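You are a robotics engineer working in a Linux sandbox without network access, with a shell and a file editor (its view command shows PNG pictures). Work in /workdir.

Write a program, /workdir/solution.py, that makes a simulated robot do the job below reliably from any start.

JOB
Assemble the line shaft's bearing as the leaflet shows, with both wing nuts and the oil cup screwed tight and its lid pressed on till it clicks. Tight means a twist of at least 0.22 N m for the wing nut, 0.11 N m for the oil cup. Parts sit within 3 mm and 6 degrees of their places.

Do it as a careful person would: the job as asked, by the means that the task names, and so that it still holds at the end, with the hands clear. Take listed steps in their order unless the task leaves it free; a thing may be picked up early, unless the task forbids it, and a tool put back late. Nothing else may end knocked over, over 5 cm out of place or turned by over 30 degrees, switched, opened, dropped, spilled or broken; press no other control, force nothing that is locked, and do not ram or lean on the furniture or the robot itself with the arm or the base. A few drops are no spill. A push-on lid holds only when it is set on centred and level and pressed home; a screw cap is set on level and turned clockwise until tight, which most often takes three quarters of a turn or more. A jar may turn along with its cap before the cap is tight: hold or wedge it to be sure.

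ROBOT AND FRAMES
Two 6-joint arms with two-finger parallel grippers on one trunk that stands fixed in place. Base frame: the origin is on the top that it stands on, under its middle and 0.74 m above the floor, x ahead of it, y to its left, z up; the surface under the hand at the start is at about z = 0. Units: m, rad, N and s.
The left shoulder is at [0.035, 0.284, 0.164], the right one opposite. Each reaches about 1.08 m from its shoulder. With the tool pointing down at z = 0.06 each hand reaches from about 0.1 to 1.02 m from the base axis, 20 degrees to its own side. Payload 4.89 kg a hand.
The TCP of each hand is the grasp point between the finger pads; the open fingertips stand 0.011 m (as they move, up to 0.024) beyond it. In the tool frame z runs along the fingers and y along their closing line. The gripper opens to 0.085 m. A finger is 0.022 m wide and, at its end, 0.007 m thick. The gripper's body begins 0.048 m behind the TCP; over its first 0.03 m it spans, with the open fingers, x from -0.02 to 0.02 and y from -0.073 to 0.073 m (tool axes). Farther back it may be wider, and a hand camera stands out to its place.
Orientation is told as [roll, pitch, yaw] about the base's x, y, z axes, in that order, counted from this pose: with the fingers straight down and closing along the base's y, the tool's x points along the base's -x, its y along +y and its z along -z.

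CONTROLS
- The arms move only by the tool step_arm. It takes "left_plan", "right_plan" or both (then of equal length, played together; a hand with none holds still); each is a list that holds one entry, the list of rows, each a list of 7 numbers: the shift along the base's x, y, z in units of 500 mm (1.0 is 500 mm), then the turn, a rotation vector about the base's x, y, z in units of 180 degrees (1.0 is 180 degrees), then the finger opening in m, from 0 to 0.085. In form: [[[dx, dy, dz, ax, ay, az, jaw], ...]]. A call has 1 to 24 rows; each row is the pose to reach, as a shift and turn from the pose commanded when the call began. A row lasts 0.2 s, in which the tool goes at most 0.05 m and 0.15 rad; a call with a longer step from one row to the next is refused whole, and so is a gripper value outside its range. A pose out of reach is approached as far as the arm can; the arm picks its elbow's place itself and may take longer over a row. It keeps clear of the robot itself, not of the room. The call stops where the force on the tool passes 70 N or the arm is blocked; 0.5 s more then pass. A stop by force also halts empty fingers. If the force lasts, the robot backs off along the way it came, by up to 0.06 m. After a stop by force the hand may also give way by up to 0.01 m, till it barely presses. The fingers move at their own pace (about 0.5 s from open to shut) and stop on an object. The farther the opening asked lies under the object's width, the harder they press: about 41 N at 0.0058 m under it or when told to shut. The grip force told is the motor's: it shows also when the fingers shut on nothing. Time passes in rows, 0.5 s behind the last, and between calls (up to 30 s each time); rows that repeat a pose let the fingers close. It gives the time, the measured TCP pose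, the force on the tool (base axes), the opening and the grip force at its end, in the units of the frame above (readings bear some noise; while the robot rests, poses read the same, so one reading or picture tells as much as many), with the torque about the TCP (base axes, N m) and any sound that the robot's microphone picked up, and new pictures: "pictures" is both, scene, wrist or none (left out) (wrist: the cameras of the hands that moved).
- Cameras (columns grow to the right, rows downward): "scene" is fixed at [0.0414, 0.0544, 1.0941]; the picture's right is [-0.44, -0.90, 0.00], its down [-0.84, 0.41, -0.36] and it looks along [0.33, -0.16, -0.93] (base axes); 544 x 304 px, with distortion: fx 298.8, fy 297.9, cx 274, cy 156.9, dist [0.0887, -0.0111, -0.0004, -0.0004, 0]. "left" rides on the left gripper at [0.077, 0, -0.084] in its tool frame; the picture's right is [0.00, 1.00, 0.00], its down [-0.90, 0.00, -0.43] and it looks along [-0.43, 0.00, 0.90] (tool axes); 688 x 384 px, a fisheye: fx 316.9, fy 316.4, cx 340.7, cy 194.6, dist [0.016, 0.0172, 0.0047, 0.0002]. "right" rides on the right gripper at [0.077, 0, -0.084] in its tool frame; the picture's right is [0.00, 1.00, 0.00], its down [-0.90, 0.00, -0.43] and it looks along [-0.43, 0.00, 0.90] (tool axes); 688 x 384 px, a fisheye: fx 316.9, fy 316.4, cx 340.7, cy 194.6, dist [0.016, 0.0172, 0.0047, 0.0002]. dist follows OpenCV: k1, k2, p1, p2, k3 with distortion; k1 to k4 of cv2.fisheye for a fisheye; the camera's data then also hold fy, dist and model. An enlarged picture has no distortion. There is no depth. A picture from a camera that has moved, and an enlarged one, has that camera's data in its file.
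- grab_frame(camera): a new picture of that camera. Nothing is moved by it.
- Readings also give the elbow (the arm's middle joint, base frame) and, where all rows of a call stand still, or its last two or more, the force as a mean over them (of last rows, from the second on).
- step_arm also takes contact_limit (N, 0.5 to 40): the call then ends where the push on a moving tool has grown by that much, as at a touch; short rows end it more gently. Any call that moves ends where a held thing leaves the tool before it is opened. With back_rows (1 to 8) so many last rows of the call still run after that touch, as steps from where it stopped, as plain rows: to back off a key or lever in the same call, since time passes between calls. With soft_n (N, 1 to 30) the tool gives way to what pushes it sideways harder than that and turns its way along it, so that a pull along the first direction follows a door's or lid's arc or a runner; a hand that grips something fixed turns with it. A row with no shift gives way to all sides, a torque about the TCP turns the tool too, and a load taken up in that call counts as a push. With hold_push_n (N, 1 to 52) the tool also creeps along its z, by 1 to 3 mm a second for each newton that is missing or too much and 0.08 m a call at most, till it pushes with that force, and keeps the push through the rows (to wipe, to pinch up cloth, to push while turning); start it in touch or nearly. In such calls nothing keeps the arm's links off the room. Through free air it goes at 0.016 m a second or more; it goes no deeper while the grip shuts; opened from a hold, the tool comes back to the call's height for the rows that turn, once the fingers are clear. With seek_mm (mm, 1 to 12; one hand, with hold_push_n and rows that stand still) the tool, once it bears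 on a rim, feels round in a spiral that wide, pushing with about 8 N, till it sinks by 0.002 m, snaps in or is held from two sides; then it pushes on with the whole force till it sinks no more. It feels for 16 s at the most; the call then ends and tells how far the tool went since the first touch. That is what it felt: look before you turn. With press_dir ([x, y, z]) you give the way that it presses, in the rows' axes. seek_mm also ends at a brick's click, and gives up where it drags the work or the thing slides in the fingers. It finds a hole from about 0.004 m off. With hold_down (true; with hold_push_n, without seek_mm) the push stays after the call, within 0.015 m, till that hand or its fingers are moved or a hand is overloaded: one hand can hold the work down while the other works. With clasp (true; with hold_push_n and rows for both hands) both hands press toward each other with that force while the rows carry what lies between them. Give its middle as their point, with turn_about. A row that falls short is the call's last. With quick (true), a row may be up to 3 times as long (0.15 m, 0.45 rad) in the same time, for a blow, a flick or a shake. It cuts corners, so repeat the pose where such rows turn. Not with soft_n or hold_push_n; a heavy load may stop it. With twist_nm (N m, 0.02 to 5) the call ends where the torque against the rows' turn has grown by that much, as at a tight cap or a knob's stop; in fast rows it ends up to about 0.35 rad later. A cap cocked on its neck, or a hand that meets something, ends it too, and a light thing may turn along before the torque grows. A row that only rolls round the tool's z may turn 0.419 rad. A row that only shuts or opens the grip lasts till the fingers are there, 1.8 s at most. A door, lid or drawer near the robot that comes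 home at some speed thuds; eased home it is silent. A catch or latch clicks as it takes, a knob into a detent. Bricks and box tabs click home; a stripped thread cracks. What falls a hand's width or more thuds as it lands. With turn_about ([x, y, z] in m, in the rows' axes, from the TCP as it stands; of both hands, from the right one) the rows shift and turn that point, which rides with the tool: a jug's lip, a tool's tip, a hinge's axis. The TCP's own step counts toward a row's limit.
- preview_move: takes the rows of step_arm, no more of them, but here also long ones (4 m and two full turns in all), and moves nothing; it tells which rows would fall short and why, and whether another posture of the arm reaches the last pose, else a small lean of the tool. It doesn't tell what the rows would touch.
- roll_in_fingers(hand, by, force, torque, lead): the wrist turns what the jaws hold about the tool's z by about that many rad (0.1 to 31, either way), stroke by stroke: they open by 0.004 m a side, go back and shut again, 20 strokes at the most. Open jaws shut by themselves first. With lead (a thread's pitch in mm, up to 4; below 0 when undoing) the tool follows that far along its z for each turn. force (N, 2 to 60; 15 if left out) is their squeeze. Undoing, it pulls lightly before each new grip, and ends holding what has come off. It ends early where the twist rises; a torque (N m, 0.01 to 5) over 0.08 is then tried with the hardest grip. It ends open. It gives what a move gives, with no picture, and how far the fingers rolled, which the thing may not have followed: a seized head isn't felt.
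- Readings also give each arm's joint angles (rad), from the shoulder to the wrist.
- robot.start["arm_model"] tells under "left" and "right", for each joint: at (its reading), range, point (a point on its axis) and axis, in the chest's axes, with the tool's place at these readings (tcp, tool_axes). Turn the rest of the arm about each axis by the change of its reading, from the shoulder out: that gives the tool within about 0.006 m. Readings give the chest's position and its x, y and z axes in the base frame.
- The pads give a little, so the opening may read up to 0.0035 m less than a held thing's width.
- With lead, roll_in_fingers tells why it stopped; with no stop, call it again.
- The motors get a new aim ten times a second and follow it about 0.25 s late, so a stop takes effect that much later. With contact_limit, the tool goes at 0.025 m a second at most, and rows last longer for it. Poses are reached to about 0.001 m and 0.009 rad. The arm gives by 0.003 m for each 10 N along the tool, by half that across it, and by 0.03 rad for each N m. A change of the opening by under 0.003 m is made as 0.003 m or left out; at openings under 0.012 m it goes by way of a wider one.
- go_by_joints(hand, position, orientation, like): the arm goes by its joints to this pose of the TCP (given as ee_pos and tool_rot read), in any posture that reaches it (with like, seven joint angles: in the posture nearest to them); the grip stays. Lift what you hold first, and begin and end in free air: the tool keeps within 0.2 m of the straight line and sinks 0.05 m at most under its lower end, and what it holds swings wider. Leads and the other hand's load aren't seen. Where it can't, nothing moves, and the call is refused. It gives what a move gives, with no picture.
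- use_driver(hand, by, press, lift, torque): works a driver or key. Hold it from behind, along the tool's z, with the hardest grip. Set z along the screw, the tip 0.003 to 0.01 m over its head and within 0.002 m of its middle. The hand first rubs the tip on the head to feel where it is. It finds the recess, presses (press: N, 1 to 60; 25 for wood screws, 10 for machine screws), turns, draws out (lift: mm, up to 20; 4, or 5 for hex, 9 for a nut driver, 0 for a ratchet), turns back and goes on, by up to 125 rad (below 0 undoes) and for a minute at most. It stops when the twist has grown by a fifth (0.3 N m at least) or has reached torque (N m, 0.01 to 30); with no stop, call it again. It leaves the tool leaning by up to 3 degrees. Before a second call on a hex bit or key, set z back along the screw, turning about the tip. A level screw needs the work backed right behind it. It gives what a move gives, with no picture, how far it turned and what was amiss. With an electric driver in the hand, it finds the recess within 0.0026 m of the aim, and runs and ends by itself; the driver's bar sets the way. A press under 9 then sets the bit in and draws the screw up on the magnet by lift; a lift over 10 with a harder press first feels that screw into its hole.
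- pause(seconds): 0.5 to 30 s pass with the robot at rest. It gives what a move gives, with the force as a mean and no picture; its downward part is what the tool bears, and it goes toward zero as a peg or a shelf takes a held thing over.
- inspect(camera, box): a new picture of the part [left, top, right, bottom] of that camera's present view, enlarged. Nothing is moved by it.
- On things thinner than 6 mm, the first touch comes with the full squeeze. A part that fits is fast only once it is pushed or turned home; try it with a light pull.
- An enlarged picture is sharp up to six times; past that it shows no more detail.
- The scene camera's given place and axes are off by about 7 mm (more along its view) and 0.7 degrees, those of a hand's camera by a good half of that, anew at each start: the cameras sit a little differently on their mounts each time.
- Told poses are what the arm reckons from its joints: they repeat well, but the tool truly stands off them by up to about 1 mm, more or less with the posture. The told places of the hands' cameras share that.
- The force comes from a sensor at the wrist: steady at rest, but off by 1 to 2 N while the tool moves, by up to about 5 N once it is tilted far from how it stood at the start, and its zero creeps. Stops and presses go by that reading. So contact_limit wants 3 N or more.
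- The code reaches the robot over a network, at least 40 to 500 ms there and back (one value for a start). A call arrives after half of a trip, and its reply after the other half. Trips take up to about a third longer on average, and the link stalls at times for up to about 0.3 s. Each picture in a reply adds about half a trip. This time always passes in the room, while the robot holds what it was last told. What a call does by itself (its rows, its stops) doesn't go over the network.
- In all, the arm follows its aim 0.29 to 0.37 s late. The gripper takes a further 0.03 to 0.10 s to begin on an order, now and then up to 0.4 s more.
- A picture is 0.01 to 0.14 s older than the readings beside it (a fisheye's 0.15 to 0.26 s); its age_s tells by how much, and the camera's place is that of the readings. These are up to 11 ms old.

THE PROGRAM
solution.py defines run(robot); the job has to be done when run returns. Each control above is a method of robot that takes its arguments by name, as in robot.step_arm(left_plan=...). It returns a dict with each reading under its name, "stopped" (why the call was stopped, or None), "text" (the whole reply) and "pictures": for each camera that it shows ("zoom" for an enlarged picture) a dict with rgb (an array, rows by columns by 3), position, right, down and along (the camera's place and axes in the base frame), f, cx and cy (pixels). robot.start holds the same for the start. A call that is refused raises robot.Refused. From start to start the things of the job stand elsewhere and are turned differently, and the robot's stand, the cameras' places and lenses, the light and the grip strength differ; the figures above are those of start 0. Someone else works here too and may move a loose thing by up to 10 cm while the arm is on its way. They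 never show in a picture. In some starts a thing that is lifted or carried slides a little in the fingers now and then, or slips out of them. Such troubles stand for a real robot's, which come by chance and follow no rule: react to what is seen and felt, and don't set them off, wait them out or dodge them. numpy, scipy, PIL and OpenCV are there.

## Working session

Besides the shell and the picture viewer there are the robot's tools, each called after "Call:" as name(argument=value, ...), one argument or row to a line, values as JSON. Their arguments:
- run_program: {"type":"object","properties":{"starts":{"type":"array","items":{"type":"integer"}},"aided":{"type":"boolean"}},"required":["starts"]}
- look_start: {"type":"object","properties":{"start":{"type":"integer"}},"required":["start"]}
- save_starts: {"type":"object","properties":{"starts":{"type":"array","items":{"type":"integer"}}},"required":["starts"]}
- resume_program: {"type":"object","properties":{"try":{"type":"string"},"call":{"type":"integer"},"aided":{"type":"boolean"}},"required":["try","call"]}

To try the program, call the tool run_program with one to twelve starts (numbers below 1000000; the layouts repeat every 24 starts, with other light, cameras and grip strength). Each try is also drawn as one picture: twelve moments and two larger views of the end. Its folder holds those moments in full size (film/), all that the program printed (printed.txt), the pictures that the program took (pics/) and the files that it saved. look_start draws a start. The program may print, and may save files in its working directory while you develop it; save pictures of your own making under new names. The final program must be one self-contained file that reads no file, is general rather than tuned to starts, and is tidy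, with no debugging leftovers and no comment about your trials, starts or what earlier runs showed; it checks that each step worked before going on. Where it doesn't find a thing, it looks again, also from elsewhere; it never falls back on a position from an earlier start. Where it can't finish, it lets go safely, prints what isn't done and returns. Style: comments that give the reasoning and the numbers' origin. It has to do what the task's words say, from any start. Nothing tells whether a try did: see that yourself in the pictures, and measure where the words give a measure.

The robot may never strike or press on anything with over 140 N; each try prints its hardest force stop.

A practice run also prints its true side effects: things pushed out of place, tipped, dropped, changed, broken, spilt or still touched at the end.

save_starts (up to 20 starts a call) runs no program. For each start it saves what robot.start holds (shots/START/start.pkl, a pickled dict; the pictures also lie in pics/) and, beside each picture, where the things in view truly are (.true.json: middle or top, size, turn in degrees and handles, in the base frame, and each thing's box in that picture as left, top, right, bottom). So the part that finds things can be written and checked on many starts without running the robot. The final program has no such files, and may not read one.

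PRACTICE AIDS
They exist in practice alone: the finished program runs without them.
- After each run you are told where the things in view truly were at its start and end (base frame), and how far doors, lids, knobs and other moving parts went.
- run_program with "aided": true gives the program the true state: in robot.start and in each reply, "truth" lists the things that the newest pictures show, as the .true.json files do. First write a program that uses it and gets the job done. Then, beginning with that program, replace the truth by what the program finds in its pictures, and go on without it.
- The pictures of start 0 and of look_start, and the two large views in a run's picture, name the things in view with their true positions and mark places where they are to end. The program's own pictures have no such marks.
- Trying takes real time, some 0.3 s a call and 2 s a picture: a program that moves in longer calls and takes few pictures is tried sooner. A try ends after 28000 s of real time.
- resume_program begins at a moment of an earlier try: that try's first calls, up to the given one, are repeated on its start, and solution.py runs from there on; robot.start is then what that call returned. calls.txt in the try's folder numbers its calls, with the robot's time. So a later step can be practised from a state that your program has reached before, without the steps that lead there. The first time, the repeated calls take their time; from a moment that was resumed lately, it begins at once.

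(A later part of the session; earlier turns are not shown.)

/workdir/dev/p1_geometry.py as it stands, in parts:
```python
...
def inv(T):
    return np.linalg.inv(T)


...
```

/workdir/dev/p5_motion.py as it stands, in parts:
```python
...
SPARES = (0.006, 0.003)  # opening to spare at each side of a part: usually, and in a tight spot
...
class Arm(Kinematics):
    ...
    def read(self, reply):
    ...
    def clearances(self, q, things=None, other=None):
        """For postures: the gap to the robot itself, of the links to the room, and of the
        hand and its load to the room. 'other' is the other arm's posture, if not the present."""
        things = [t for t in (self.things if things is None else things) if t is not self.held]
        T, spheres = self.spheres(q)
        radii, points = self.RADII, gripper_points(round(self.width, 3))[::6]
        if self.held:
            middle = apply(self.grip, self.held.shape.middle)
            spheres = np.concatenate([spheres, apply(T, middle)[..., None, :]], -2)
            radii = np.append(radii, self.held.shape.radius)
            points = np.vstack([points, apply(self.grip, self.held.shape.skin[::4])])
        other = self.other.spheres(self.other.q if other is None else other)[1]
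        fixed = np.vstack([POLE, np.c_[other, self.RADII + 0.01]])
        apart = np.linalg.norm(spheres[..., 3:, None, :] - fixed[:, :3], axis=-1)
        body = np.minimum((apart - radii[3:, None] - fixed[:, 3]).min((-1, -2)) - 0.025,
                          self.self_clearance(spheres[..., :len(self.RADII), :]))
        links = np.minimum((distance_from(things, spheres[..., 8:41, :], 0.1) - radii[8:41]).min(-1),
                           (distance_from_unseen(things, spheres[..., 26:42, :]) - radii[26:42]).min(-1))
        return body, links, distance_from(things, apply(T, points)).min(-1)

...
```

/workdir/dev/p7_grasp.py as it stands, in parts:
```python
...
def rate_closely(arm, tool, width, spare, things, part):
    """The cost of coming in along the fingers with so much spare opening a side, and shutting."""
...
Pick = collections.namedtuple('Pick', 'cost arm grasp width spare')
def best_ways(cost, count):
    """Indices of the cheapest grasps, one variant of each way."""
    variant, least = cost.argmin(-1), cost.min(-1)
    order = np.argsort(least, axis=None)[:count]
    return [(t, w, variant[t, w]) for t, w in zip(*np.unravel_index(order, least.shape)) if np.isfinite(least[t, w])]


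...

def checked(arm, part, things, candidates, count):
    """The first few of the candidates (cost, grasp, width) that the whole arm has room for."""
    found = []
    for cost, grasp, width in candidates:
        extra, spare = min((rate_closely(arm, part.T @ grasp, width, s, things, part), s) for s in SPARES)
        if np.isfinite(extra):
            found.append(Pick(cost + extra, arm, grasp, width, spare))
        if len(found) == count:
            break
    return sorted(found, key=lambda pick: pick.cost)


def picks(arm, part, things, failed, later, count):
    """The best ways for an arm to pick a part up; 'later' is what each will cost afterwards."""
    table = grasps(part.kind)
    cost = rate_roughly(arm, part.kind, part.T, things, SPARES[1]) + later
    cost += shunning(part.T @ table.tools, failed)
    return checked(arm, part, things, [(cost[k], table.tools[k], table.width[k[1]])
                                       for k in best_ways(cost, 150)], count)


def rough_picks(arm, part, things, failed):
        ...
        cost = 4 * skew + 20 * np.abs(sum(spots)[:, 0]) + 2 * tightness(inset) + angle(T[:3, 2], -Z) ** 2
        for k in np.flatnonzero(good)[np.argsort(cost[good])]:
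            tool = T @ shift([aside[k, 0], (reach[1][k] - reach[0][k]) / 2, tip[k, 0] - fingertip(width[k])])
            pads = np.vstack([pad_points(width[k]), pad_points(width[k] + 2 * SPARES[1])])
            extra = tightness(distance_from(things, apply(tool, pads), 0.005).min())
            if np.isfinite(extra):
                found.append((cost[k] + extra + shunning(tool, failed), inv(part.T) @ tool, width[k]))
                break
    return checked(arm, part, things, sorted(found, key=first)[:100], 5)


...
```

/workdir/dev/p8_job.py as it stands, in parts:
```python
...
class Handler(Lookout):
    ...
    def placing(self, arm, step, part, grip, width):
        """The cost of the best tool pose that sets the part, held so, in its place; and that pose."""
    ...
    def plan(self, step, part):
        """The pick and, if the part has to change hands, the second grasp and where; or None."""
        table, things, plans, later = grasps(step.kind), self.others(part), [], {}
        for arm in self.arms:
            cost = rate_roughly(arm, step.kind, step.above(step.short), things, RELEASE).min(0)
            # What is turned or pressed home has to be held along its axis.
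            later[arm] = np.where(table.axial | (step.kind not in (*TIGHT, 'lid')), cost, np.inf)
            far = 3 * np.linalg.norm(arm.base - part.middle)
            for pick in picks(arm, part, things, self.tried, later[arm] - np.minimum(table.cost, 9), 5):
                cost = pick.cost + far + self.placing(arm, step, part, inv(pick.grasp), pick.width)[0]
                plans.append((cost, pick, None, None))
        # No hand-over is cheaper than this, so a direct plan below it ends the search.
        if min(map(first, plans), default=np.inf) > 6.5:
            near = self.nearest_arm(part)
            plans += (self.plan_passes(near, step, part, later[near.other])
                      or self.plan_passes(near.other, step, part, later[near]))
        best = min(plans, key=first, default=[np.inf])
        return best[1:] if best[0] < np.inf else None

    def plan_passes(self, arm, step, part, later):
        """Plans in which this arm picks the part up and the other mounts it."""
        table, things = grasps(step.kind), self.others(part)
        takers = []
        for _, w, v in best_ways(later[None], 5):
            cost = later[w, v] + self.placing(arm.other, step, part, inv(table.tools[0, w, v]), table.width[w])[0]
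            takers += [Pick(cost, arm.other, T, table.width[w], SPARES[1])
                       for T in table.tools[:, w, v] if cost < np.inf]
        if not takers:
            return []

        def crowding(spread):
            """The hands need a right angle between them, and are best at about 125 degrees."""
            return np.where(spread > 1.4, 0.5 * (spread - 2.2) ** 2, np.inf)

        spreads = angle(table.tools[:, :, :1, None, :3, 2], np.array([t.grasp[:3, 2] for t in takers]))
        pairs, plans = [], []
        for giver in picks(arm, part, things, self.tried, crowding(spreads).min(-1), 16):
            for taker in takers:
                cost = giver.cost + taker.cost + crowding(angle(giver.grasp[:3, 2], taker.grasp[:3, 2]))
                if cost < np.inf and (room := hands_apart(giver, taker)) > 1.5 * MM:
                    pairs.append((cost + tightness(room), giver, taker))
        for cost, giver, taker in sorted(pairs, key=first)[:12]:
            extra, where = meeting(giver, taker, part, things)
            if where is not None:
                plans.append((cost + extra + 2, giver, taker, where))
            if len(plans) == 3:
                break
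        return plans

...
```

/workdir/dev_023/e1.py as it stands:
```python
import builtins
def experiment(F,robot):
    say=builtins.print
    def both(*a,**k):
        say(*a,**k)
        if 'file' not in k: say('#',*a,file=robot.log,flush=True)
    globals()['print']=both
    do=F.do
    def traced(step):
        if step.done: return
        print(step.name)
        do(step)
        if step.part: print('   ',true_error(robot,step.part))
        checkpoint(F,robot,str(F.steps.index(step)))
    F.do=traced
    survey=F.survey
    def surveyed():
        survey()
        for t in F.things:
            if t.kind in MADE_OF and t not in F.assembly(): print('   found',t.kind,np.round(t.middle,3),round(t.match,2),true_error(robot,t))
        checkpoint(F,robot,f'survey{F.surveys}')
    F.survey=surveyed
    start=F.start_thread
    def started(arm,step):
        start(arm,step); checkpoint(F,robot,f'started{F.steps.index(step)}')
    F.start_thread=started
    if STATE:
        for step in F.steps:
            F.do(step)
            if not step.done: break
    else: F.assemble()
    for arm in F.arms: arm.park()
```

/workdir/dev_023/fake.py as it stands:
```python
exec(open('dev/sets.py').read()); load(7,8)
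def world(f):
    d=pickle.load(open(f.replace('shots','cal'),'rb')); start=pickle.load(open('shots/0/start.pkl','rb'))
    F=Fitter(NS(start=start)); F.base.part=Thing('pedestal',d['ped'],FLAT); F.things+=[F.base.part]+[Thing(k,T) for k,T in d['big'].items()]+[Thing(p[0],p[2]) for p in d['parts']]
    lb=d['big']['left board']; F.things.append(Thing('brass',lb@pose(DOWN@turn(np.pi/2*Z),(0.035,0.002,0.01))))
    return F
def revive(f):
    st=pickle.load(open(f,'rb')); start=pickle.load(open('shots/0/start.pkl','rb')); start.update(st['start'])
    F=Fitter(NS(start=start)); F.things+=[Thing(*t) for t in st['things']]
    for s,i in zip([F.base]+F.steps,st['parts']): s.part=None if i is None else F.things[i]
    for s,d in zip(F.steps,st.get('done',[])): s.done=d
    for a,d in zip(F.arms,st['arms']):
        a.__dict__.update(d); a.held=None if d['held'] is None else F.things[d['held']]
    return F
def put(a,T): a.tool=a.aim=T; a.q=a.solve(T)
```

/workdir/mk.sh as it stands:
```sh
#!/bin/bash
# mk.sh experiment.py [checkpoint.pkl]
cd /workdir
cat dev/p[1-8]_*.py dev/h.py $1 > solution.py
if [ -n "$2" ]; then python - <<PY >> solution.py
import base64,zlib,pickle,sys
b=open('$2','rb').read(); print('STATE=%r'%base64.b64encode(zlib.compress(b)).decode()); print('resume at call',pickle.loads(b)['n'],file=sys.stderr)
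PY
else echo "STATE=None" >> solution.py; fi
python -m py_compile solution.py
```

```bash
cd /workdir; python - <<'E'
import re
p='dev/p7_grasp.py'; s=open(p).read()
old=s[s.index("def checked("):s.index("def picks(")]
new='''def checked(arm, part, things, candidates):
    """Those of the candidates (cost, grasp, width) that the whole arm has room for, one by one."""
    for cost, grasp, width in candidates:
        extra, spare = min((rate_closely(arm, part.T @ grasp, width, s, things, part), s) for s in SPARES)
        if np.isfinite(extra):
            yield Pick(cost + extra, arm, grasp, width, spare)


'''
s=s.replace(old,new)
s=s.replace('''def picks(arm, part, things, failed, later, count):
    """The best ways for an arm to pick a part up; 'later' is what each will cost afterwards."""''','''def picks(arm, part, things, failed, later):
    """The ways for an arm to pick a part up, roughly the best first; 'later' is what each will
    cost afterwards."""''')
s=s.replace('''for k in best_ways(cost, 150)], count)''','''for k in best_ways(cost, 150)])''')
s=s.replace('''    return checked(arm, part, things, sorted(found, key=first)[:100], 5)''','''    return sorted(itertools.islice(checked(arm, part, things, sorted(found, key=first)[:100]), 5), key=first)''')
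open(p,'w').write(s)
p='dev/p8_job.py'; s=open(p).read()
old=s[s.index("            for pick in picks(arm, part, things, self.tried, later[arm]"):s.index("        # No hand-over is cheaper")]
new='''            direct = ((pick.cost + far + self.placing(arm, step, part, inv(pick.grasp), pick.width)[0], pick, None, None)
                      for pick in picks(arm, part, things, self.tried, later[arm] - np.minimum(table.cost, 9)))
            plans += itertools.islice((plan for plan in direct if plan[0] < np.inf), 5)
'''
s=s.replace(old,new)
s=s.replace("for giver in picks(arm, part, things, self.tried, crowding(spreads).min(-1), 16):","for giver in itertools.islice(picks(arm, part, things, self.tried, crowding(spreads).min(-1)), 16):")
open(p,'w').write(s)
E
cat dev/off.py | head -30; (python tmp/a.py 0 6 > tmp/a0.txt &  python tmp/a.py 6 12 > tmp/a1.txt; wait); grep -c . tmp/a0.txt tmp/a1.txt; grep ROUGH tmp/a0.txt tmp/a1.txt; cat tmp/a1.txt | head -36
```

```text
# offline helpers: load the program's parts and recorded pictures
import pickle, glob, time, sys, os, json
from types import SimpleNamespace as NS
def load(*parts):
    for p in parts: exec(compile(open(glob.glob(f'/workdir/dev/p{p}_*.py')[0]).read(),f'p{p}','exec'),globals())
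def mkviews(S):
    for z in S:
        if z['rgb'].ndim<3: z['rgb']=cv2.imdecode(z['rgb'],1)
    arms={h:NS(name=h,mount=np.eye(4),tool=shift([0,0,5.]),width=0.085) for h in('left','right')}
    far=NS(tool=shift([0,0,5.]),width=0.085); V=[]
    for z in S:
        a=arms[z['hand']]; a.tool=z['tool']; a.width=z.get('width',0.085); a.other=NS(tool=z.get('otool',far.tool),width=z.get('owidth',0.085))
        v=View(z,a); v.tag=z.get('tag'); V.append(v)
    return V,arms
def overlay(v,things,size=None,crop=True,off=None,gamma=0.7,others=()):
    im=np.uint8(255*(v.rgb[:,:,::-1]/255.)**gamma).copy(); allp=[]
    for t in things:
        e=Edges(v,t.shape,t.T,others,most=1500); 
        if len(e.points): allp.append(v.project(apply(t.T,e.points)+(0 if off is None else off)))
    P=np.concatenate(allp) if allp else np.array([[0,0],[687,687.]])
    c=(P.min(0)+P.max(0))/2; h=(P.max(0)-P.min(0)).max()*0.6+5
    if not crop: c=np.array([344,344.]); h=344
    size=size or 688; k=size/2/h
    im=cv2.warpAffine(im,np.array([[k,0,size/2-k*c[0]],[0,k,size/2-k*c[1]]]),(size,size),flags=cv2.INTER_LINEAR)
    for p in (P-c)*k+size/2: cv2.circle(im,(int(p[0]*16),int(p[1]*16)),10,(255,255,0),-1,cv2.LINE_AA,4)
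    return im
def sheet(ims,cols,name='tmp/v.png'):
    ims=list(ims)
    while len(ims)%cols: ims.append(ims[0]*0)
    cv2.imwrite(name,np.vstack([np.hstack(ims[i:i+cols]) for i in range(0,len(ims),cols)]))
tmp/a0.txt:66
tmp/a1.txt:66
tmp/a0.txt:  lid               [ 0.216 -0.213  0.014] t10 ROUGH 0.3/w14 0.5/w14 0.6/w14 0.8/w14 0.9/w14 (4.9s)
tmp/a0.txt:  first wing nut    [ 0.36  -0.092  0.01 ] t94 ROUGH 0.7/w38 0.7/w38 0.7/w38 0.9/w12 0.9/w12 (4.0s)
tmp/a0.txt:  first wing nut    [ 0.407 -0.329  0.009] t92 ROUGH 0.5/w12 0.5/w12 0.5/w12 0.7/w11 0.7/w11 (3.1s)
tmp/a0.txt:  second wing nut   [ 0.391 -0.158  0.018] t95 ROUGH 0.4/w11 0.4/w11 0.7/w12 1.1/w12 1.1/w12 (5.0s)
tmp/a0.txt:  first wing nut    [ 0.416 -0.25   0.007] t112 ROUGH 0.6/w11 0.6/w11 1.0/w11 1.0/w11 1.2/w12 (4.6s)
tmp/a0.txt:  second wing nut   [ 0.218 -0.317  0.01 ] t129 ROUGH 0.7/w22 0.8/w22 0.9/w22 1.7/w22 2.0/w20 (4.1s)
tmp/a0.txt:  lid               [ 0.219 -0.377  0.013] t11 ROUGH 0.4/w32 1.0/w32 1.6/w32 1.7/w14 1.8/w14 (6.3s)
tmp/a1.txt:  lower half brass  [0.376 0.419 0.016] t45 ROUGH 0.1/w10 0.1/w10 0.1/w52 0.1/w52 0.3/w54 (3.2s)
tmp/a1.txt:  first wing nut    [ 0.43  -0.136  0.008] t93 ROUGH 0.5/w11 0.5/w11 0.9/w11 0.9/w11 1.0/w11 (4.3s)
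tmp/a1.txt:  second wing nut   [ 0.214 -0.305  0.008] t101 ROUGH 0.9/w12 1.0/w12 1.1/w12 1.1/w12 1.6/w38 (3.8s)
tmp/a1.txt:  lower half brass  [0.388 0.366 0.016] t45 ROUGH 0.2/w52 0.2/w52 0.3/w52 0.3/w52 0.3/w54 (2.7s)
tmp/a1.txt:  first wing nut    [ 0.273 -0.409  0.016] t112 ROUGH 0.8/w12 0.8/w12 1.0/w21 1.0/w21 2.0/w22 (4.4s)
tmp/a1.txt:  lower half brass  [0.399 0.281 0.018] t7 ROUGH 0.4/w39 0.4/w39 0.6/w53 0.6/w64 0.6/w64 (1.7s)
tmp/a1.txt:  first wing nut    [ 0.346 -0.463  0.008] t112 ROUGH 0.7/w22 0.7/w22 0.7/w12 1.2/w12 1.2/w12 (4.5s)
tmp/a1.txt:  first wing nut    [ 0.389 -0.091  0.009] t93 ROUGH 0.5/w11 0.5/w11 0.5/w11 0.6/w38 0.6/w38 (5.2s)
tmp/a1.txt:  first wing nut    [ 0.358 -0.225  0.017] t112 ROUGH 0.7/w12 0.7/w12 1.1/w12 1.8/w11 1.8/w11 (4.8s)
runs/010_start110/shots.pkl
  lower half brass  [0.376 0.419 0.016] t45 ROUGH 0.1/w10 0.1/w10 0.1/w52 0.1/w52 0.3/w54 (3.2s)
  shaft             [0.216 0.124 0.017] t90 left w25 sp6 cost1.2 tilt2 place 0.7 (6.1s)
  upper half brass  [0.365 0.288 0.022] t180 left w38 sp3 cost2.4 tilt0 place 0.6 (0.4s)
  first spacer      [0.45  0.36  0.006] t0 left w26 sp6 cost1.1 tilt0 place 0.1 (3.5s)
  second spacer     [0.312 0.403 0.013] t33 left w26 sp3 cost1.6 tilt18 place 0.1 (3.2s)
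  yoke              [ 0.293 -0.189  0.028] t0 right w27 sp6 cost0.4 tilt0 place 0.4 (2.2s)
  first wing nut    [ 0.43  -0.136  0.008] t93 ROUGH 0.5/w11 0.5/w11 0.9/w11 0.9/w11 1.0/w11 (4.3s)
  second wing nut   [ 0.214 -0.305  0.008] t101 ROUGH 0.9/w12 1.0/w12 1.1/w12 1.1/w12 1.6/w38 (3.8s)
  oil cup           [ 0.421 -0.415  0.014] t90 right w30 sp6 cost0.3 tilt16 -> w30 at [ 0.44 -0.01  0.12] spread105 place 0.3 (5.2s)
  lid               [ 0.342 -0.296  0.022] t0 right w14 sp6 cost0.6 tilt0 place 0.4 (3.1s)
runs/010_start113/shots.pkl
  lower half brass  [0.339 0.424 0.023] t0 left w52 sp3 cost0.8 tilt0 place 0.5 (0.6s)
  shaft             [0.367 0.211 0.023] t81 left w25 sp6 cost1.2 tilt9 place 0.6 (4.4s)
  upper half brass  [0.365 0.335 0.022] t180 left w38 sp3 cost2.4 tilt0 place 0.6 (0.4s)
  first spacer      [0.216 0.337 0.013] t89 left w26 sp6 cost0.6 tilt29 -> w26 at [0.28 0.19 0.14] spread120 place 0.3 (9.8s)
  second spacer     [0.451 0.381 0.006] t0 left w26 sp6 cost1.0 tilt0 place 0.1 (2.5s)
  yoke              [ 0.219 -0.323  0.026] t6 right w27 sp6 cost1.3 tilt27 place 0.3 (0.8s)
  first wing nut    [ 0.356 -0.151  0.017] t113 right w44 sp3 cost1.8 tilt7 -> w18 at [ 0.29 -0.11  0.13] spread120 place 0.4 (1.9s)
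  second wing nut   [ 0.436 -0.14   0.011] t135 right w44 sp3 cost1.5 tilt15 -> w18 at [0.27 0.19 0.14] spread150 place 0.4 (1.9s)
  oil cup           [ 0.372 -0.321  0.025] t92 right w30 sp6 cost0.3 tilt13 -> w30 at [ 0.29 -0.11  0.13] spread105 place 0.3 (4.5s)
  lid               [ 0.414 -0.246  0.023] t1 right w14 sp6 cost0.6 tilt1 place 0.4 (2.6s)
runs/010_start117/shots.pkl
  lower half brass  [0.388 0.366 0.016] t45 ROUGH 0.2/w52 0.2/w52 0.3/w52 0.3/w52 0.3/w54 (2.7s)
  shaft             [0.257 0.342 0.023] t99 left w25 sp3 cost2.0 tilt27 place 0.6 (3.3s)
  upper half brass  [0.366 0.237 0.022] t180 left w38 sp3 cost2.4 tilt0 place 0.5 (0.5s)
  first spacer      [0.372 0.106 0.007] t0 left w26 sp6 cost1.0 tilt0 place 0.1 (3.6s)
  second spacer     [0.437 0.275 0.014] t43 left w26 sp6 cost1.6 tilt43 place 0.1 (3.5s)
  yoke              [ 0.219 -0.231  0.027] t6 right w27 sp6 cost0.8 tilt12 place 0.4 (1.7s)
  first wing nut    [ 0.273 -0.409  0.016] t112 ROUGH 0.8/w12 0.8/w12 1.0/w21 1.0/w21 2.0/w22 (4.4s)
  second wing nut   [ 0.407 -0.423  0.016] t131 right w44 sp6 cost1.8 tilt18 -> w18 at [ 0.45 -0.11  0.19] spread135 place 0.4 (0.7s)
  oil cup           [ 0.43  -0.242  0.024] t92 right w30 sp6 cost0.3 tilt13 -> w30 at [0.27 0.19 0.13] spread105 place 0.3 (3.8s)
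  lid               [ 0.27  -0.32   0.022] t0 right w14 sp6 cost2.6 tilt0 place 0.4 (1.8s)
runs/010_start118/shots.pkl
  lower half brass  [0.399 0.281 0.018] t7 ROUGH 0.4/w39 0.4/w39 0.6/w53 0.6/w64 0.6/w64 (1.7s)
  shaft             [0.21  0.112 0.023] t81 left w25 sp6 cost1.3 tilt10 place 0.6 (5.7s)
```

```bash
cd /workdir; ls dev_023; diff dev_023/p7_grasp.py dev/p7_grasp.py | head -80; head -30 runs/023_start110/printed.txt
```

```text
ba.py
collect.py
dims.py
dims2.py
e1.py
e2.py
fake.py
h.py
off.py
p1_geometry.py
p2_models.py
p3_arm.py
p4_view.py
p5_motion.py
p6_find.py
p7_grasp.py
p8_job.py
sets.py
x0.py
25a26
> PARTING = 0.07  # how far a hand stands back from a part in the other hand
130,132c131,132
< def checked(arm, part, things, candidates, count):
<     """The first few of the candidates (cost, grasp, width) that the whole arm has room for."""
<     found = []
---
> def checked(arm, part, things, candidates):
>     """Those of the candidates (cost, grasp, width) that the whole arm has room for, one by one."""
136,139c136
<             found.append(Pick(cost + extra, arm, grasp, width, spare))
<         if len(found) == count:
<             break
<     return sorted(found, key=lambda pick: pick.cost)
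---
>             yield Pick(cost + extra, arm, grasp, width, spare)
142,143c139,141
< def picks(arm, part, things, failed, later, count):
<     """The best ways for an arm to pick a part up; 'later' is what each will cost afterwards."""
---
> def picks(arm, part, things, failed, later):
>     """The ways for an arm to pick a part up, roughly the best first; 'later' is what each will
>     cost afterwards."""
148c146
<                                        for k in best_ways(cost, 150)], count)
---
>                                        for k in best_ways(cost, 150)])
180c178
<     return checked(arm, part, things, sorted(found, key=lambda f: f[0])[:100], 5)
---
>     return sorted(itertools.islice(checked(arm, part, things, sorted(found, key=first)[:100]), 5), key=first)
195c193
<     kept low, so that the part would not fall far."""
---
>     kept low, near and over a free spot, in case the part falls."""
206c204,207
<     cost = 4 * poses[:, 2, 3] + sum(0.5 * (a[:, 4] - np.pi / 2) ** 2 + 0.05 * np.abs(a[:, 5]) for a in q[::2])
---
>     middles = apply(poses, part.shape.middle)
>     cost = (4 * middles[:, 2] + np.linalg.norm(middles - part.middle, axis=1)
>             + 0.5 * (distance_from(things, middles * (1, 1, 0) + 0.04 * Z) < 0.03)
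>             + sum(0.5 * (a[:, 4] - np.pi / 2) ** 2 + 0.05 * np.abs(a[:, 5]) for a in q[::2]))
220,222d220
< 
< 
< PARTING = 0.07  # how far a hand stands back from a part in the other hand
lower half brass
   found yoke [ 0.292 -0.189  0.026] 0.69 true-est [-1.3 -0.2  4.4] tilt 0 yaw -146.0
   found lid [ 0.342 -0.295  0.019] 0.78 true-est [-0.3  0.5  3.4] tilt 0 yaw -46.0
   found spacer [0.449 0.359 0.008] 0.78 true-est [-0.3 -0.4 -2.4] tilt 0 yaw -146.0
   found brass [0.365 0.288 0.024] 0.59 true-est [-0.4 -0.7 -1.1] tilt 180 yaw 90.0
   found spacer [0.312 0.403 0.014] 0.72 true-est [-0.7 -0.4 -2.1] tilt 33 yaw -109.0
   found brass [0.376 0.418 0.017] 0.54 true-est [-1.  -0.4 -1.1] tilt 45 yaw 74.0
   found shaft [0.216 0.125 0.015] 0.5 true-est [-0.1 -2.3  2.9] tilt 171 yaw -108.0
   found cup [ 0.422 -0.416  0.011] 0.58 true-est [-0.8  2.2  4.1] tilt 90 yaw 165.0
   found nut [ 0.214 -0.304  0.005] 0.57 true-est [-0.2 -0.1  3. ] tilt 102 yaw -135.0
   found nut [ 0.43  -0.134  0.007] 0.44 true-est [-2.4 -0.8  1.9] tilt 94 yaw -90.0
# checkpoint survey1 at call 48, t 102, real 158
   examine brass 0.014 0.78 [0.3758 0.4187 0.0156] 45.0
   plan left 1.1 0.0518 0.003 None
   last look 0.76
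   line up 0 0.77 0.74 40.2 14
   line up 1 0.82 0.77 0.3 4
   lower 0 0.2 [-1.  -0.4  3.1]
   verify 0.8 0.8 [-0.4 -0.5  1. ] 0.007
    true-est [-0.7 -1.8  0.4] tilt 0 yaw 156.0
# checkpoint 0 at call 86, t 212, real 237
shaft
   glance [np.float64(0.77), np.float64(0.94)]
   examine shaft 0.014 0.69 [0.216  0.1244 0.0173] 90.0
   plan left 1.2 0.025 0.006 None
   last look 0.74
   line up 0 0.69 0.65 31.6 34
   line up 1 0.7 0.67 0.5 5
   lower 0 -1.3 [-0.2 -0.5 -5.3]
   verify 0.75 0.76 [-0.4 -0.3 -0.1] 0.002
```

```bash
cd /workdir; grep -n "links = " -A2 dev_023/p5_motion.py | head -20; grep -n "Step(" dev_023/p8_job.py | head -5; sed -i 's/distance_from(things, spheres\[..., 8:41, :\], 0.1) - radii\[8:41\]/distance_from(things, spheres[..., 8:40, :], 0.1) - radii[8:40]/' dev/p5_motion.py; python tmp/a.py 0 12 brass | grep lower
```

```text
285:        links = np.vstack([spheres[:32], self.other.spheres(self.other.q)[1][:41]])
286-        radii = np.r_[self.RADII[:32], self.RADII[:41]]
287-        tall = [t for t in self.things if t.shape.radius > 0.1 and t.distance(np.array([point])) > 0.01]
24:    base = Step('pedestal', 'pedestal', None, (0, 0, 0), 0)
25:    yoke = Step('yoke', 'yoke', base, (0, 0, 77.2), 29)
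26:    cup = Step('oil cup', 'cup', yoke, (0, 0, 32.3), 11, short=5.5)
29:        Step('lower half brass', 'brass', base, (0, 0, 65), 25),
32:        Step('shaft', 'shaft', base, (0, 0, 64.8), 22, turn(np.pi / 2 * X), short=4.5),
  lower half brass  [0.459 0.414 0.017] t45 left w52 sp3 cost1.3 tilt30 place 0.3 (1.3s)
  lower half brass  [0.201 0.458 0.018] t12 left w52 sp3 cost3.8 tilt33 place 0.2 (0.3s)
  lower half brass  [0.188 0.299 0.012] t0 left w52 sp3 cost2.9 tilt30 place 0.6 (0.8s)
  lower half brass  [0.442 0.36  0.017] t12 left w52 sp3 cost1.7 tilt12 place 0.6 (0.9s)
  lower half brass  [0.34  0.383 0.019] t11 left w52 sp3 cost0.8 tilt11 place 0.4 (0.7s)
  lower half brass  [0.245 0.259 0.019] t11 left w52 sp3 cost2.6 tilt34 place 0.3 (1.0s)
  lower half brass  [0.376 0.419 0.016] t45 left w52 sp3 cost1.6 tilt15 place 0.4 (0.9s)
  lower half brass  [0.339 0.424 0.023] t0 left w52 sp3 cost0.8 tilt0 place 0.5 (0.8s)
  lower half brass  [0.388 0.366 0.016] t45 left w52 sp3 cost1.3 tilt15 place 0.5 (0.8s)
  lower half brass  [0.399 0.281 0.018] t7 ROUGH 0.4/w39 0.4/w39 0.6/w53 0.6/w64 0.6/w64 (2.0s)
  lower half brass  [0.235 0.234 0.018] t12 left w52 sp3 cost2.8 tilt19 place 0.3 (0.4s)
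  lower half brass  [0.252 0.236 0.022] t1 left w52 sp3 cost1.9 tilt1 place 0.5 (1.1s)
```

```bash
cd /workdir; ./mk.sh dev/e1.py
```

```text
(no output)
```

Call:
run_program(
  starts=[100,104,107,108,112,118],
  aided=true,
)

```text
start 100: the program ran to its end; ended at 1649 s after 882 calls; force stops 0; side effects: none; picture: runs/024_start100/film.png
truly, at the start (base frame, m): bearing pedestal middle [0.28, 0.076, 0.05], turned -171.0 degrees; half brass middle [0.244, 0.298, 0.018], turned 96.0 degrees; half brass middle [0.373, 0.319, 0.023], turned 89.0 degrees; collared shaft middle [0.35, 0.216, 0.028], turned 93.0 degrees; boxwood spacer middle [0.403, 0.394, 0.016], turned -96.0 degrees; boxwood spacer middle [0.209, 0.444, 0.006], turned 169.0 degrees; iron yoke middle [0.27, -0.311, 0.03], turned -158.0 degrees; wing nut middle [0.415, -0.092, 0.009], turned -6.0 degrees; wing nut middle [0.336, -0.198, 0.017], turned 148.0 degrees; oil cup middle [0.316, -0.135, 0.025], turned 155.0 degrees; oil cup lid middle [0.392, -0.32, 0.022], turned 82.0 degrees; bearing leaflet middle [0.591, 0.149, 0.133], turned -99.0 degrees; left bearing board middle [0.338, 0.318, 0.015], turned -91.0 degrees; right bearing board middle [0.33, -0.215, 0.01], turned -90.0 degrees; lantern leaflet middle [0.941, 0.32, 0.133], turned 90.0 degrees
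truly, at the end (base frame, m): bearing pedestal middle [0.28, 0.076, 0.05], turned -171.0 degrees; half brass middle [0.28, 0.076, 0.053], turned -171.0 degrees; half brass middle [0.28, 0.076, 0.078], turned -171.0 degrees; collared shaft middle [0.279, 0.077, 0.065], turned 9.0 degrees; boxwood spacer middle [0.22, 0.068, 0.072], turned -82.0 degrees; boxwood spacer middle [0.339, 0.086, 0.072], turned 98.0 degrees; iron yoke middle [0.28, 0.076, 0.097], turned -172.0 degrees; wing nut middle [0.22, 0.067, 0.102], turned -132.0 degrees; wing nut middle [0.339, 0.085, 0.102], turned 60.0 degrees; oil cup middle [0.28, 0.076, 0.13], turned -104.0 degrees; oil cup lid middle [0.28, 0.076, 0.155], turned -119.0 degrees; new carrot seed tin middle [0.42, -0.68, 0.141], turned -74.0 degrees; stone dish middle [0.23, -0.7, 0.146], turned -14.0 degrees; left bearing board middle [0.338, 0.318, 0.015], turned -91.0 degrees; right bearing board middle [0.33, -0.215, 0.01], turned -90.0 degrees
truly, parts that move: cabbage seed drawer slides from 0 (shut) to 195 (open) mm: 0 at the start, 0 to 0 on the way, 0 at the end
first wing nut: the nut lay where it could not be taken for mounting
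UNDONE []
real 1837 sim 1649.3 pictures 131

start 104: the program did not end by itself; ended at 97 s after 48 calls; force stops 0; side effects: none; picture: runs/024_start104/film.png
truly, at the start (base frame, m): bearing pedestal middle [0.261, -0.081, 0.05], turned 163.0 degrees; half brass middle [0.399, 0.35, 0.018], turned 43.0 degrees; half brass middle [0.365, 0.237, 0.023], turned 90.0 degrees; boxwood spacer middle [0.304, 0.126, 0.016], turned 98.0 degrees; iron yoke middle [0.286, -0.301, 0.03], turned -87.0 degrees; wing nut middle [0.355, -0.27, 0.017], turned 138.0 degrees; wing nut middle [0.218, -0.237, 0.009], turned -147.0 degrees; oil cup middle [0.418, -0.411, 0.025], turned -57.0 degrees; oil cup lid middle [0.224, -0.296, 0.015], turned 119.0 degrees; bearing leaflet middle [0.563, -0.1, 0.133], turned -90.0 degrees; new carrot seed tin middle [0.42, -0.78, 0.141], turned -74.0 degrees; lantern leaflet middle [0.941, 0.22, 0.133], turned 90.0 degrees; right bearing board middle [0.336, -0.309, 0.01], turned -87.0 degrees; left bearing board middle [0.33, 0.235, 0.015], turned -90.0 degrees
truly, at the end (base frame, m): bearing pedestal middle [0.261, -0.081, 0.05], turned 163.0 degrees; half brass middle [0.399, 0.35, 0.018], turned 43.0 degrees; half brass middle [0.365, 0.237, 0.023], turned 90.0 degrees; collared shaft middle [0.228, 0.111, 0.023], turned -34.0 degrees; boxwood spacer middle [0.304, 0.126, 0.016], turned 98.0 degrees; boxwood spacer middle [0.237, 0.283, 0.016], turned 82.0 degrees; iron yoke middle [0.286, -0.301, 0.03], turned -87.0 degrees; wing nut middle [0.355, -0.27, 0.017], turned 138.0 degrees; wing nut middle [0.218, -0.237, 0.009], turned -147.0 degrees; oil cup middle [0.418, -0.411, 0.025], turned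 -57.0 degrees; oil cup lid middle [0.224, -0.296, 0.015], turned 119.0 degrees; right bearing board middle [0.336, -0.309, 0.01], turned -87.0 degrees; bearing leaflet middle [0.544, -0.097, 0.133], turned -86.0 degrees; left bearing board middle [0.33, 0.235, 0.015], turned -90.0 degrees

start 107: the program ran to its end; ended at 2324 s after 1108 calls; force stops 0; side effects: none; picture: runs/024_start107/film.png
truly, at the start (base frame, m): bearing pedestal middle [0.229, -0.106, 0.05], turned 151.0 degrees; half brass middle [0.245, 0.259, 0.019], turned 80.0 degrees; half brass middle [0.371, 0.184, 0.023], turned 91.0 degrees; collared shaft middle [0.377, 0.12, 0.029], turned -89.0 degrees; boxwood spacer middle [0.238, 0.105, 0.016], turned 22.0 degrees; boxwood spacer middle [0.376, 0.311, 0.006], turned 7.0 degrees; iron yoke middle [0.316, -0.427, 0.03], turned -72.0 degrees; wing nut middle [0.417, -0.25, 0.007], turned -124.0 degrees; wing nut middle [0.218, -0.317, 0.01], turned -61.0 degrees; oil cup middle [0.366, -0.229, 0.014], turned -55.0 degrees; oil cup lid middle [0.22, -0.377, 0.013], turned 146.0 degrees; stone dish middle [0.23, -0.85, 0.146], turned -14.0 degrees; new carrot seed tin middle [0.42, -0.83, 0.141], turned -74.0 degrees; bearing leaflet middle [0.589, -0.069, 0.133], turned -81.0 degrees; cabbage seed drawer middle [0.372, -0.885, -0.037], slid to 0.0 (shut 0.0, open 0.195); left bearing board middle [0.336, 0.182, 0.015], turned -89.0 degrees
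truly, at the end (base frame, m): bearing pedestal middle [0.229, -0.106, 0.05], turned 151.0 degrees; half brass middle [0.23, -0.106, 0.053], turned 151.0 degrees; half brass middle [0.229, -0.107, 0.078], turned 151.0 degrees; collared shaft middle [0.229, -0.106, 0.065], turned -29.0 degrees; boxwood spacer middle [0.177, -0.076, 0.072], turned -134.0 degrees; boxwood spacer middle [0.282, -0.136, 0.072], turned 26.0 degrees; iron yoke middle [0.229, -0.107, 0.097], turned 151.0 degrees; wing nut middle [0.282, -0.135, 0.102], turned 43.0 degrees; wing nut middle [0.177, -0.077, 0.102], turned -161.0 degrees; oil cup middle [0.229, -0.107, 0.13], turned -8.0 degrees; oil cup lid middle [0.229, -0.107, 0.155], turned 103.0 degrees; right bearing board middle [0.333, -0.382, 0.01], turned -90.0 degrees; new carrot seed tin middle [0.42, -0.83, 0.141], turned -74.0 degrees; stone dish middle [0.23, -0.85, 0.146], turned -14.0 degrees
truly, parts that move: cabbage seed drawer slides from 0 (shut) to 195 (open) mm: 0 at the start, 0 to 0 on the way, 0 at the end
second spacer: the spacer is not where it was
first wing nut: the nut lay where it could not be taken for mounting
second wing nut: the nut lay where it could not be taken for mounting
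lid: the fingers met something on the way to the lid
lid: the lid lay where it could not be taken for mounting
lid: the lid has slipped out
lid: the lid is not where it was
lid: the pedestal is not found
UNDONE []
real 2471 sim 2324.1 pictures 189

start 108: the program ran to its end; ended at 2124 s after 988 calls; force stops 0; side effects: none; picture: runs/024_start108/film.png
truly, at the start (base frame, m): bearing pedestal middle [0.318, 0.068, 0.05], turned -134.0 degrees; half brass middle [0.459, 0.415, 0.016], turned 172.0 degrees; half brass middle [0.38, 0.333, 0.023], turned 91.0 degrees; collared shaft middle [0.387, 0.27, 0.029], turned -89.0 degrees; boxwood spacer middle [0.217, 0.261, 0.006], turned 150.0 degrees; boxwood spacer middle [0.222, 0.409, 0.006], turned 76.0 degrees; iron yoke middle [0.225, -0.124, 0.028], turned 1.0 degrees; wing nut middle [0.327, -0.142, 0.017], turned -92.0 degrees; wing nut middle [0.263, -0.244, 0.017], turned -104.0 degrees; oil cup middle [0.468, -0.24, 0.014], turned -2.0 degrees; oil cup lid middle [0.216, -0.214, 0.013], turned -20.0 degrees; bearing leaflet middle [0.602, 0.032, 0.133], turned -84.0 degrees; right bearing board middle [0.329, -0.216, 0.01], turned -92.0 degrees; left bearing board middle [0.345, 0.33, 0.015], turned -89.0 degrees
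truly, at the end (base frame, m): bearing pedestal middle [0.317, 0.068, 0.05], turned -135.0 degrees; half brass middle [0.317, 0.068, 0.053], turned 45.0 degrees; half brass middle [0.317, 0.067, 0.078], turned 45.0 degrees; collared shaft middle [0.318, 0.068, 0.065], turned -135.0 degrees; boxwood spacer middle [0.36, 0.11, 0.072], turned 103.0 degrees; boxwood spacer middle [0.275, 0.025, 0.072], turned 150.0 degrees; iron yoke middle [0.318, 0.068, 0.097], turned 45.0 degrees; wing nut middle [0.275, 0.025, 0.102], turned 50.0 degrees; wing nut middle [0.359, 0.11, 0.102], turned 72.0 degrees; oil cup middle [0.318, 0.068, 0.13], turned 150.0 degrees; oil cup lid middle [0.318, 0.068, 0.155], turned 79.0 degrees; new carrot seed tin middle [0.42, -0.68, 0.141], turned -74.0 degrees; stone dish middle [0.23, -0.7, 0.146], turned -14.0 degrees; left bearing board middle [0.345, 0.33, 0.015], turned -89.0 degrees; right bearing board middle [0.329, -0.216, 0.01], turned -92.0 degrees; cabbage seed drawer middle [0.372, -0.735, -0.037], slid to 0.0 (shut 0.0, open 0.195)
truly, parts that move: cabbage seed drawer slides from 0 (shut) to 195 (open) mm: 0 at the start, 0 to 0 on the way, 0 at the end
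lower half brass: the brass has slipped out
lower half brass: the brass is not where it was
lid: the lid lay where it could not be taken for mounting
UNDONE []
real 2314 sim 2123.9 pictures 155

start 112: the program ran to its end; ended at 1598 s after 869 calls; force stops 0; side effects: none; picture: runs/024_start112/film.png
truly, at the start (base frame, m): bearing pedestal middle [0.309, 0.07, 0.05], turned -59.0 degrees; half brass middle [0.42, 0.462, 0.013], turned 70.0 degrees; half brass middle [0.365, 0.337, 0.023], turned 90.0 degrees; collared shaft middle [0.236, 0.303, 0.024], turned -59.0 degrees; boxwood spacer middle [0.257, 0.416, 0.016], turned -127.0 degrees; boxwood spacer middle [0.25, 0.344, 0.016], turned 16.0 degrees; iron yoke middle [0.241, -0.134, 0.028], turned 157.0 degrees; wing nut middle [0.425, -0.141, 0.017], turned 123.0 degrees; wing nut middle [0.342, -0.284, 0.017], turned 150.0 degrees; oil cup middle [0.217, -0.217, 0.014], turned 173.0 degrees; oil cup lid middle [0.44, -0.303, 0.013], turned -24.0 degrees; bearing leaflet middle [0.572, 0.006, 0.133], turned -92.0 degrees; right bearing board middle [0.333, -0.219, 0.01], turned -95.0 degrees; left bearing board middle [0.33, 0.335, 0.015], turned -90.0 degrees
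truly, at the end (base frame, m): bearing pedestal middle [0.309, 0.07, 0.05], turned -59.0 degrees; half brass middle [0.309, 0.07, 0.053], turned 121.0 degrees; half brass middle [0.309, 0.071, 0.078], turned -59.0 degrees; collared shaft middle [0.309, 0.07, 0.065], turned -59.0 degrees; boxwood spacer middle [0.34, 0.019, 0.072], turned 180.0 degrees; boxwood spacer middle [0.278, 0.122, 0.072], turned 126.0 degrees; iron yoke middle [0.31, 0.07, 0.097], turned -59.0 degrees; wing nut middle [0.34, 0.019, 0.102], turned 96.0 degrees; wing nut middle [0.278, 0.121, 0.102], turned -115.0 degrees; oil cup middle [0.31, 0.07, 0.13], turned 32.0 degrees; oil cup lid middle [0.31, 0.07, 0.155], turned -13.0 degrees; new carrot seed tin middle [0.42, -0.68, 0.141], turned -74.0 degrees; stone dish middle [0.23, -0.7, 0.146], turned -14.0 degrees; left bearing board middle [0.33, 0.335, 0.015], turned -90.0 degrees; right bearing board middle [0.334, -0.219, 0.01], turned -95.0 degrees; cabbage seed drawer middle [0.372, -0.735, -0.037], slid to 0.0 (shut 0.0, open 0.195)
truly, parts that move: cabbage seed drawer slides from 0 (shut) to 195 (open) mm: 0 at the start, 0 to 0 on the way, 0 at the end
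UNDONE []
real 1724 sim 1597.9 pictures 131

start 118: the program ran to its end; ended at 1696 s after 877 calls; force stops 0; side effects: none; picture: runs/024_start118/film.png
truly, at the start (base frame, m): bearing pedestal middle [0.237, -0.086, 0.05], turned 172.0 degrees; half brass middle [0.397, 0.279, 0.018], turned 18.0 degrees; half brass middle [0.362, 0.175, 0.023], turned 81.0 degrees; collared shaft middle [0.209, 0.112, 0.023], turned 38.0 degrees; boxwood spacer middle [0.342, 0.12, 0.016], turned -90.0 degrees; boxwood spacer middle [0.241, 0.261, 0.016], turned 42.0 degrees; iron yoke middle [0.212, -0.33, 0.026], turned 72.0 degrees; wing nut middle [0.346, -0.462, 0.007], turned -67.0 degrees; wing nut middle [0.341, -0.396, 0.017], turned 90.0 degrees; oil cup middle [0.44, -0.463, 0.014], turned 18.0 degrees; oil cup lid middle [0.291, -0.346, 0.022], turned 21.0 degrees; new carrot seed tin middle [0.42, -0.83, 0.141], turned -74.0 degrees; stone dish middle [0.23, -0.85, 0.146], turned -14.0 degrees; bearing leaflet middle [0.577, -0.017, 0.133], turned -87.0 degrees; cabbage seed drawer middle [0.372, -0.885, -0.037], slid to 0.0 (shut 0.0, open 0.195); left bearing board middle [0.327, 0.179, 0.015], turned -99.0 degrees
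truly, at the end (base frame, m): bearing pedestal middle [0.237, -0.085, 0.05], turned 172.0 degrees; half brass middle [0.237, -0.086, 0.053], turned 172.0 degrees; half brass middle [0.237, -0.086, 0.078], turned -8.0 degrees; collared shaft middle [0.237, -0.085, 0.065], turned 172.0 degrees; boxwood spacer middle [0.296, -0.094, 0.072], turned 35.0 degrees; boxwood spacer middle [0.178, -0.076, 0.072], turned 8.0 degrees; iron yoke middle [0.237, -0.086, 0.097], turned -9.0 degrees; wing nut middle [0.178, -0.077, 0.102], turned 24.0 degrees; wing nut middle [0.296, -0.094, 0.102], turned 47.0 degrees; oil cup middle [0.237, -0.086, 0.13], turned -50.0 degrees; oil cup lid middle [0.237, -0.086, 0.155], turned -10.0 degrees; right bearing board middle [0.332, -0.325, 0.01], turned -99.0 degrees; new carrot seed tin middle [0.42, -0.83, 0.141], turned -74.0 degrees; stone dish middle [0.23, -0.85, 0.146], turned -14.0 degrees
truly, parts that move: cabbage seed drawer slides from 0 (shut) to 195 (open) mm: 0 at the start, 0 to 0 on the way, 0 at the end
first wing nut: the nut has slipped out
UNDONE []
real 1859 sim 1696.4 pictures 129
```

```bash
cd /workdir; ls -la runs/024_start104 | head -30; cat runs/024_start104/printed.txt | tail; tail -5 runs/024_start104/log.txt; tail -3 runs/024_start104/calls.txt; dmesg 2>/dev/null | tail -5; free -m; cat /sys/fs/cgroup/memory.max /sys/fs/cgroup/memory.peak /sys/fs/cgroup/memory.events 2>/dev/null
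```

```text
total 1904
drwxr-xr-x  4 agent agent    4096 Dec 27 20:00 .
drwxr-xr-x 46 agent agent    4096 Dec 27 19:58 ..
-rw-r--r--  1 agent agent     841 Jan  1  1970 calls.txt
drwxr-xr-x  2 agent agent    4096 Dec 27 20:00 film
-rw-r--r--  1 agent agent 1794589 Jan  1  1970 film.png
-rw-r--r--  1 agent agent    5134 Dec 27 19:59 log.txt
drwxr-xr-x  2 agent agent    4096 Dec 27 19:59 pics
-rw-r--r--  1 agent agent       0 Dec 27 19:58 printed.txt
-rw-r--r--  1 agent agent  120457 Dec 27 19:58 solution.py
#    confirm pedestal 0.79
#    confirm pedestal 0.74
#    confirm pedestal 0.8
#    confirm pedestal 0.81
#    confirm pedestal 0.74
46 95.2 s step_arm
47 96.9 s pause
48 97.0 s inspect
               total        used        free      shared  buff/cache   available
Mem:            3984         352        3248          13         609        3632
Swap:              0           0           0
```

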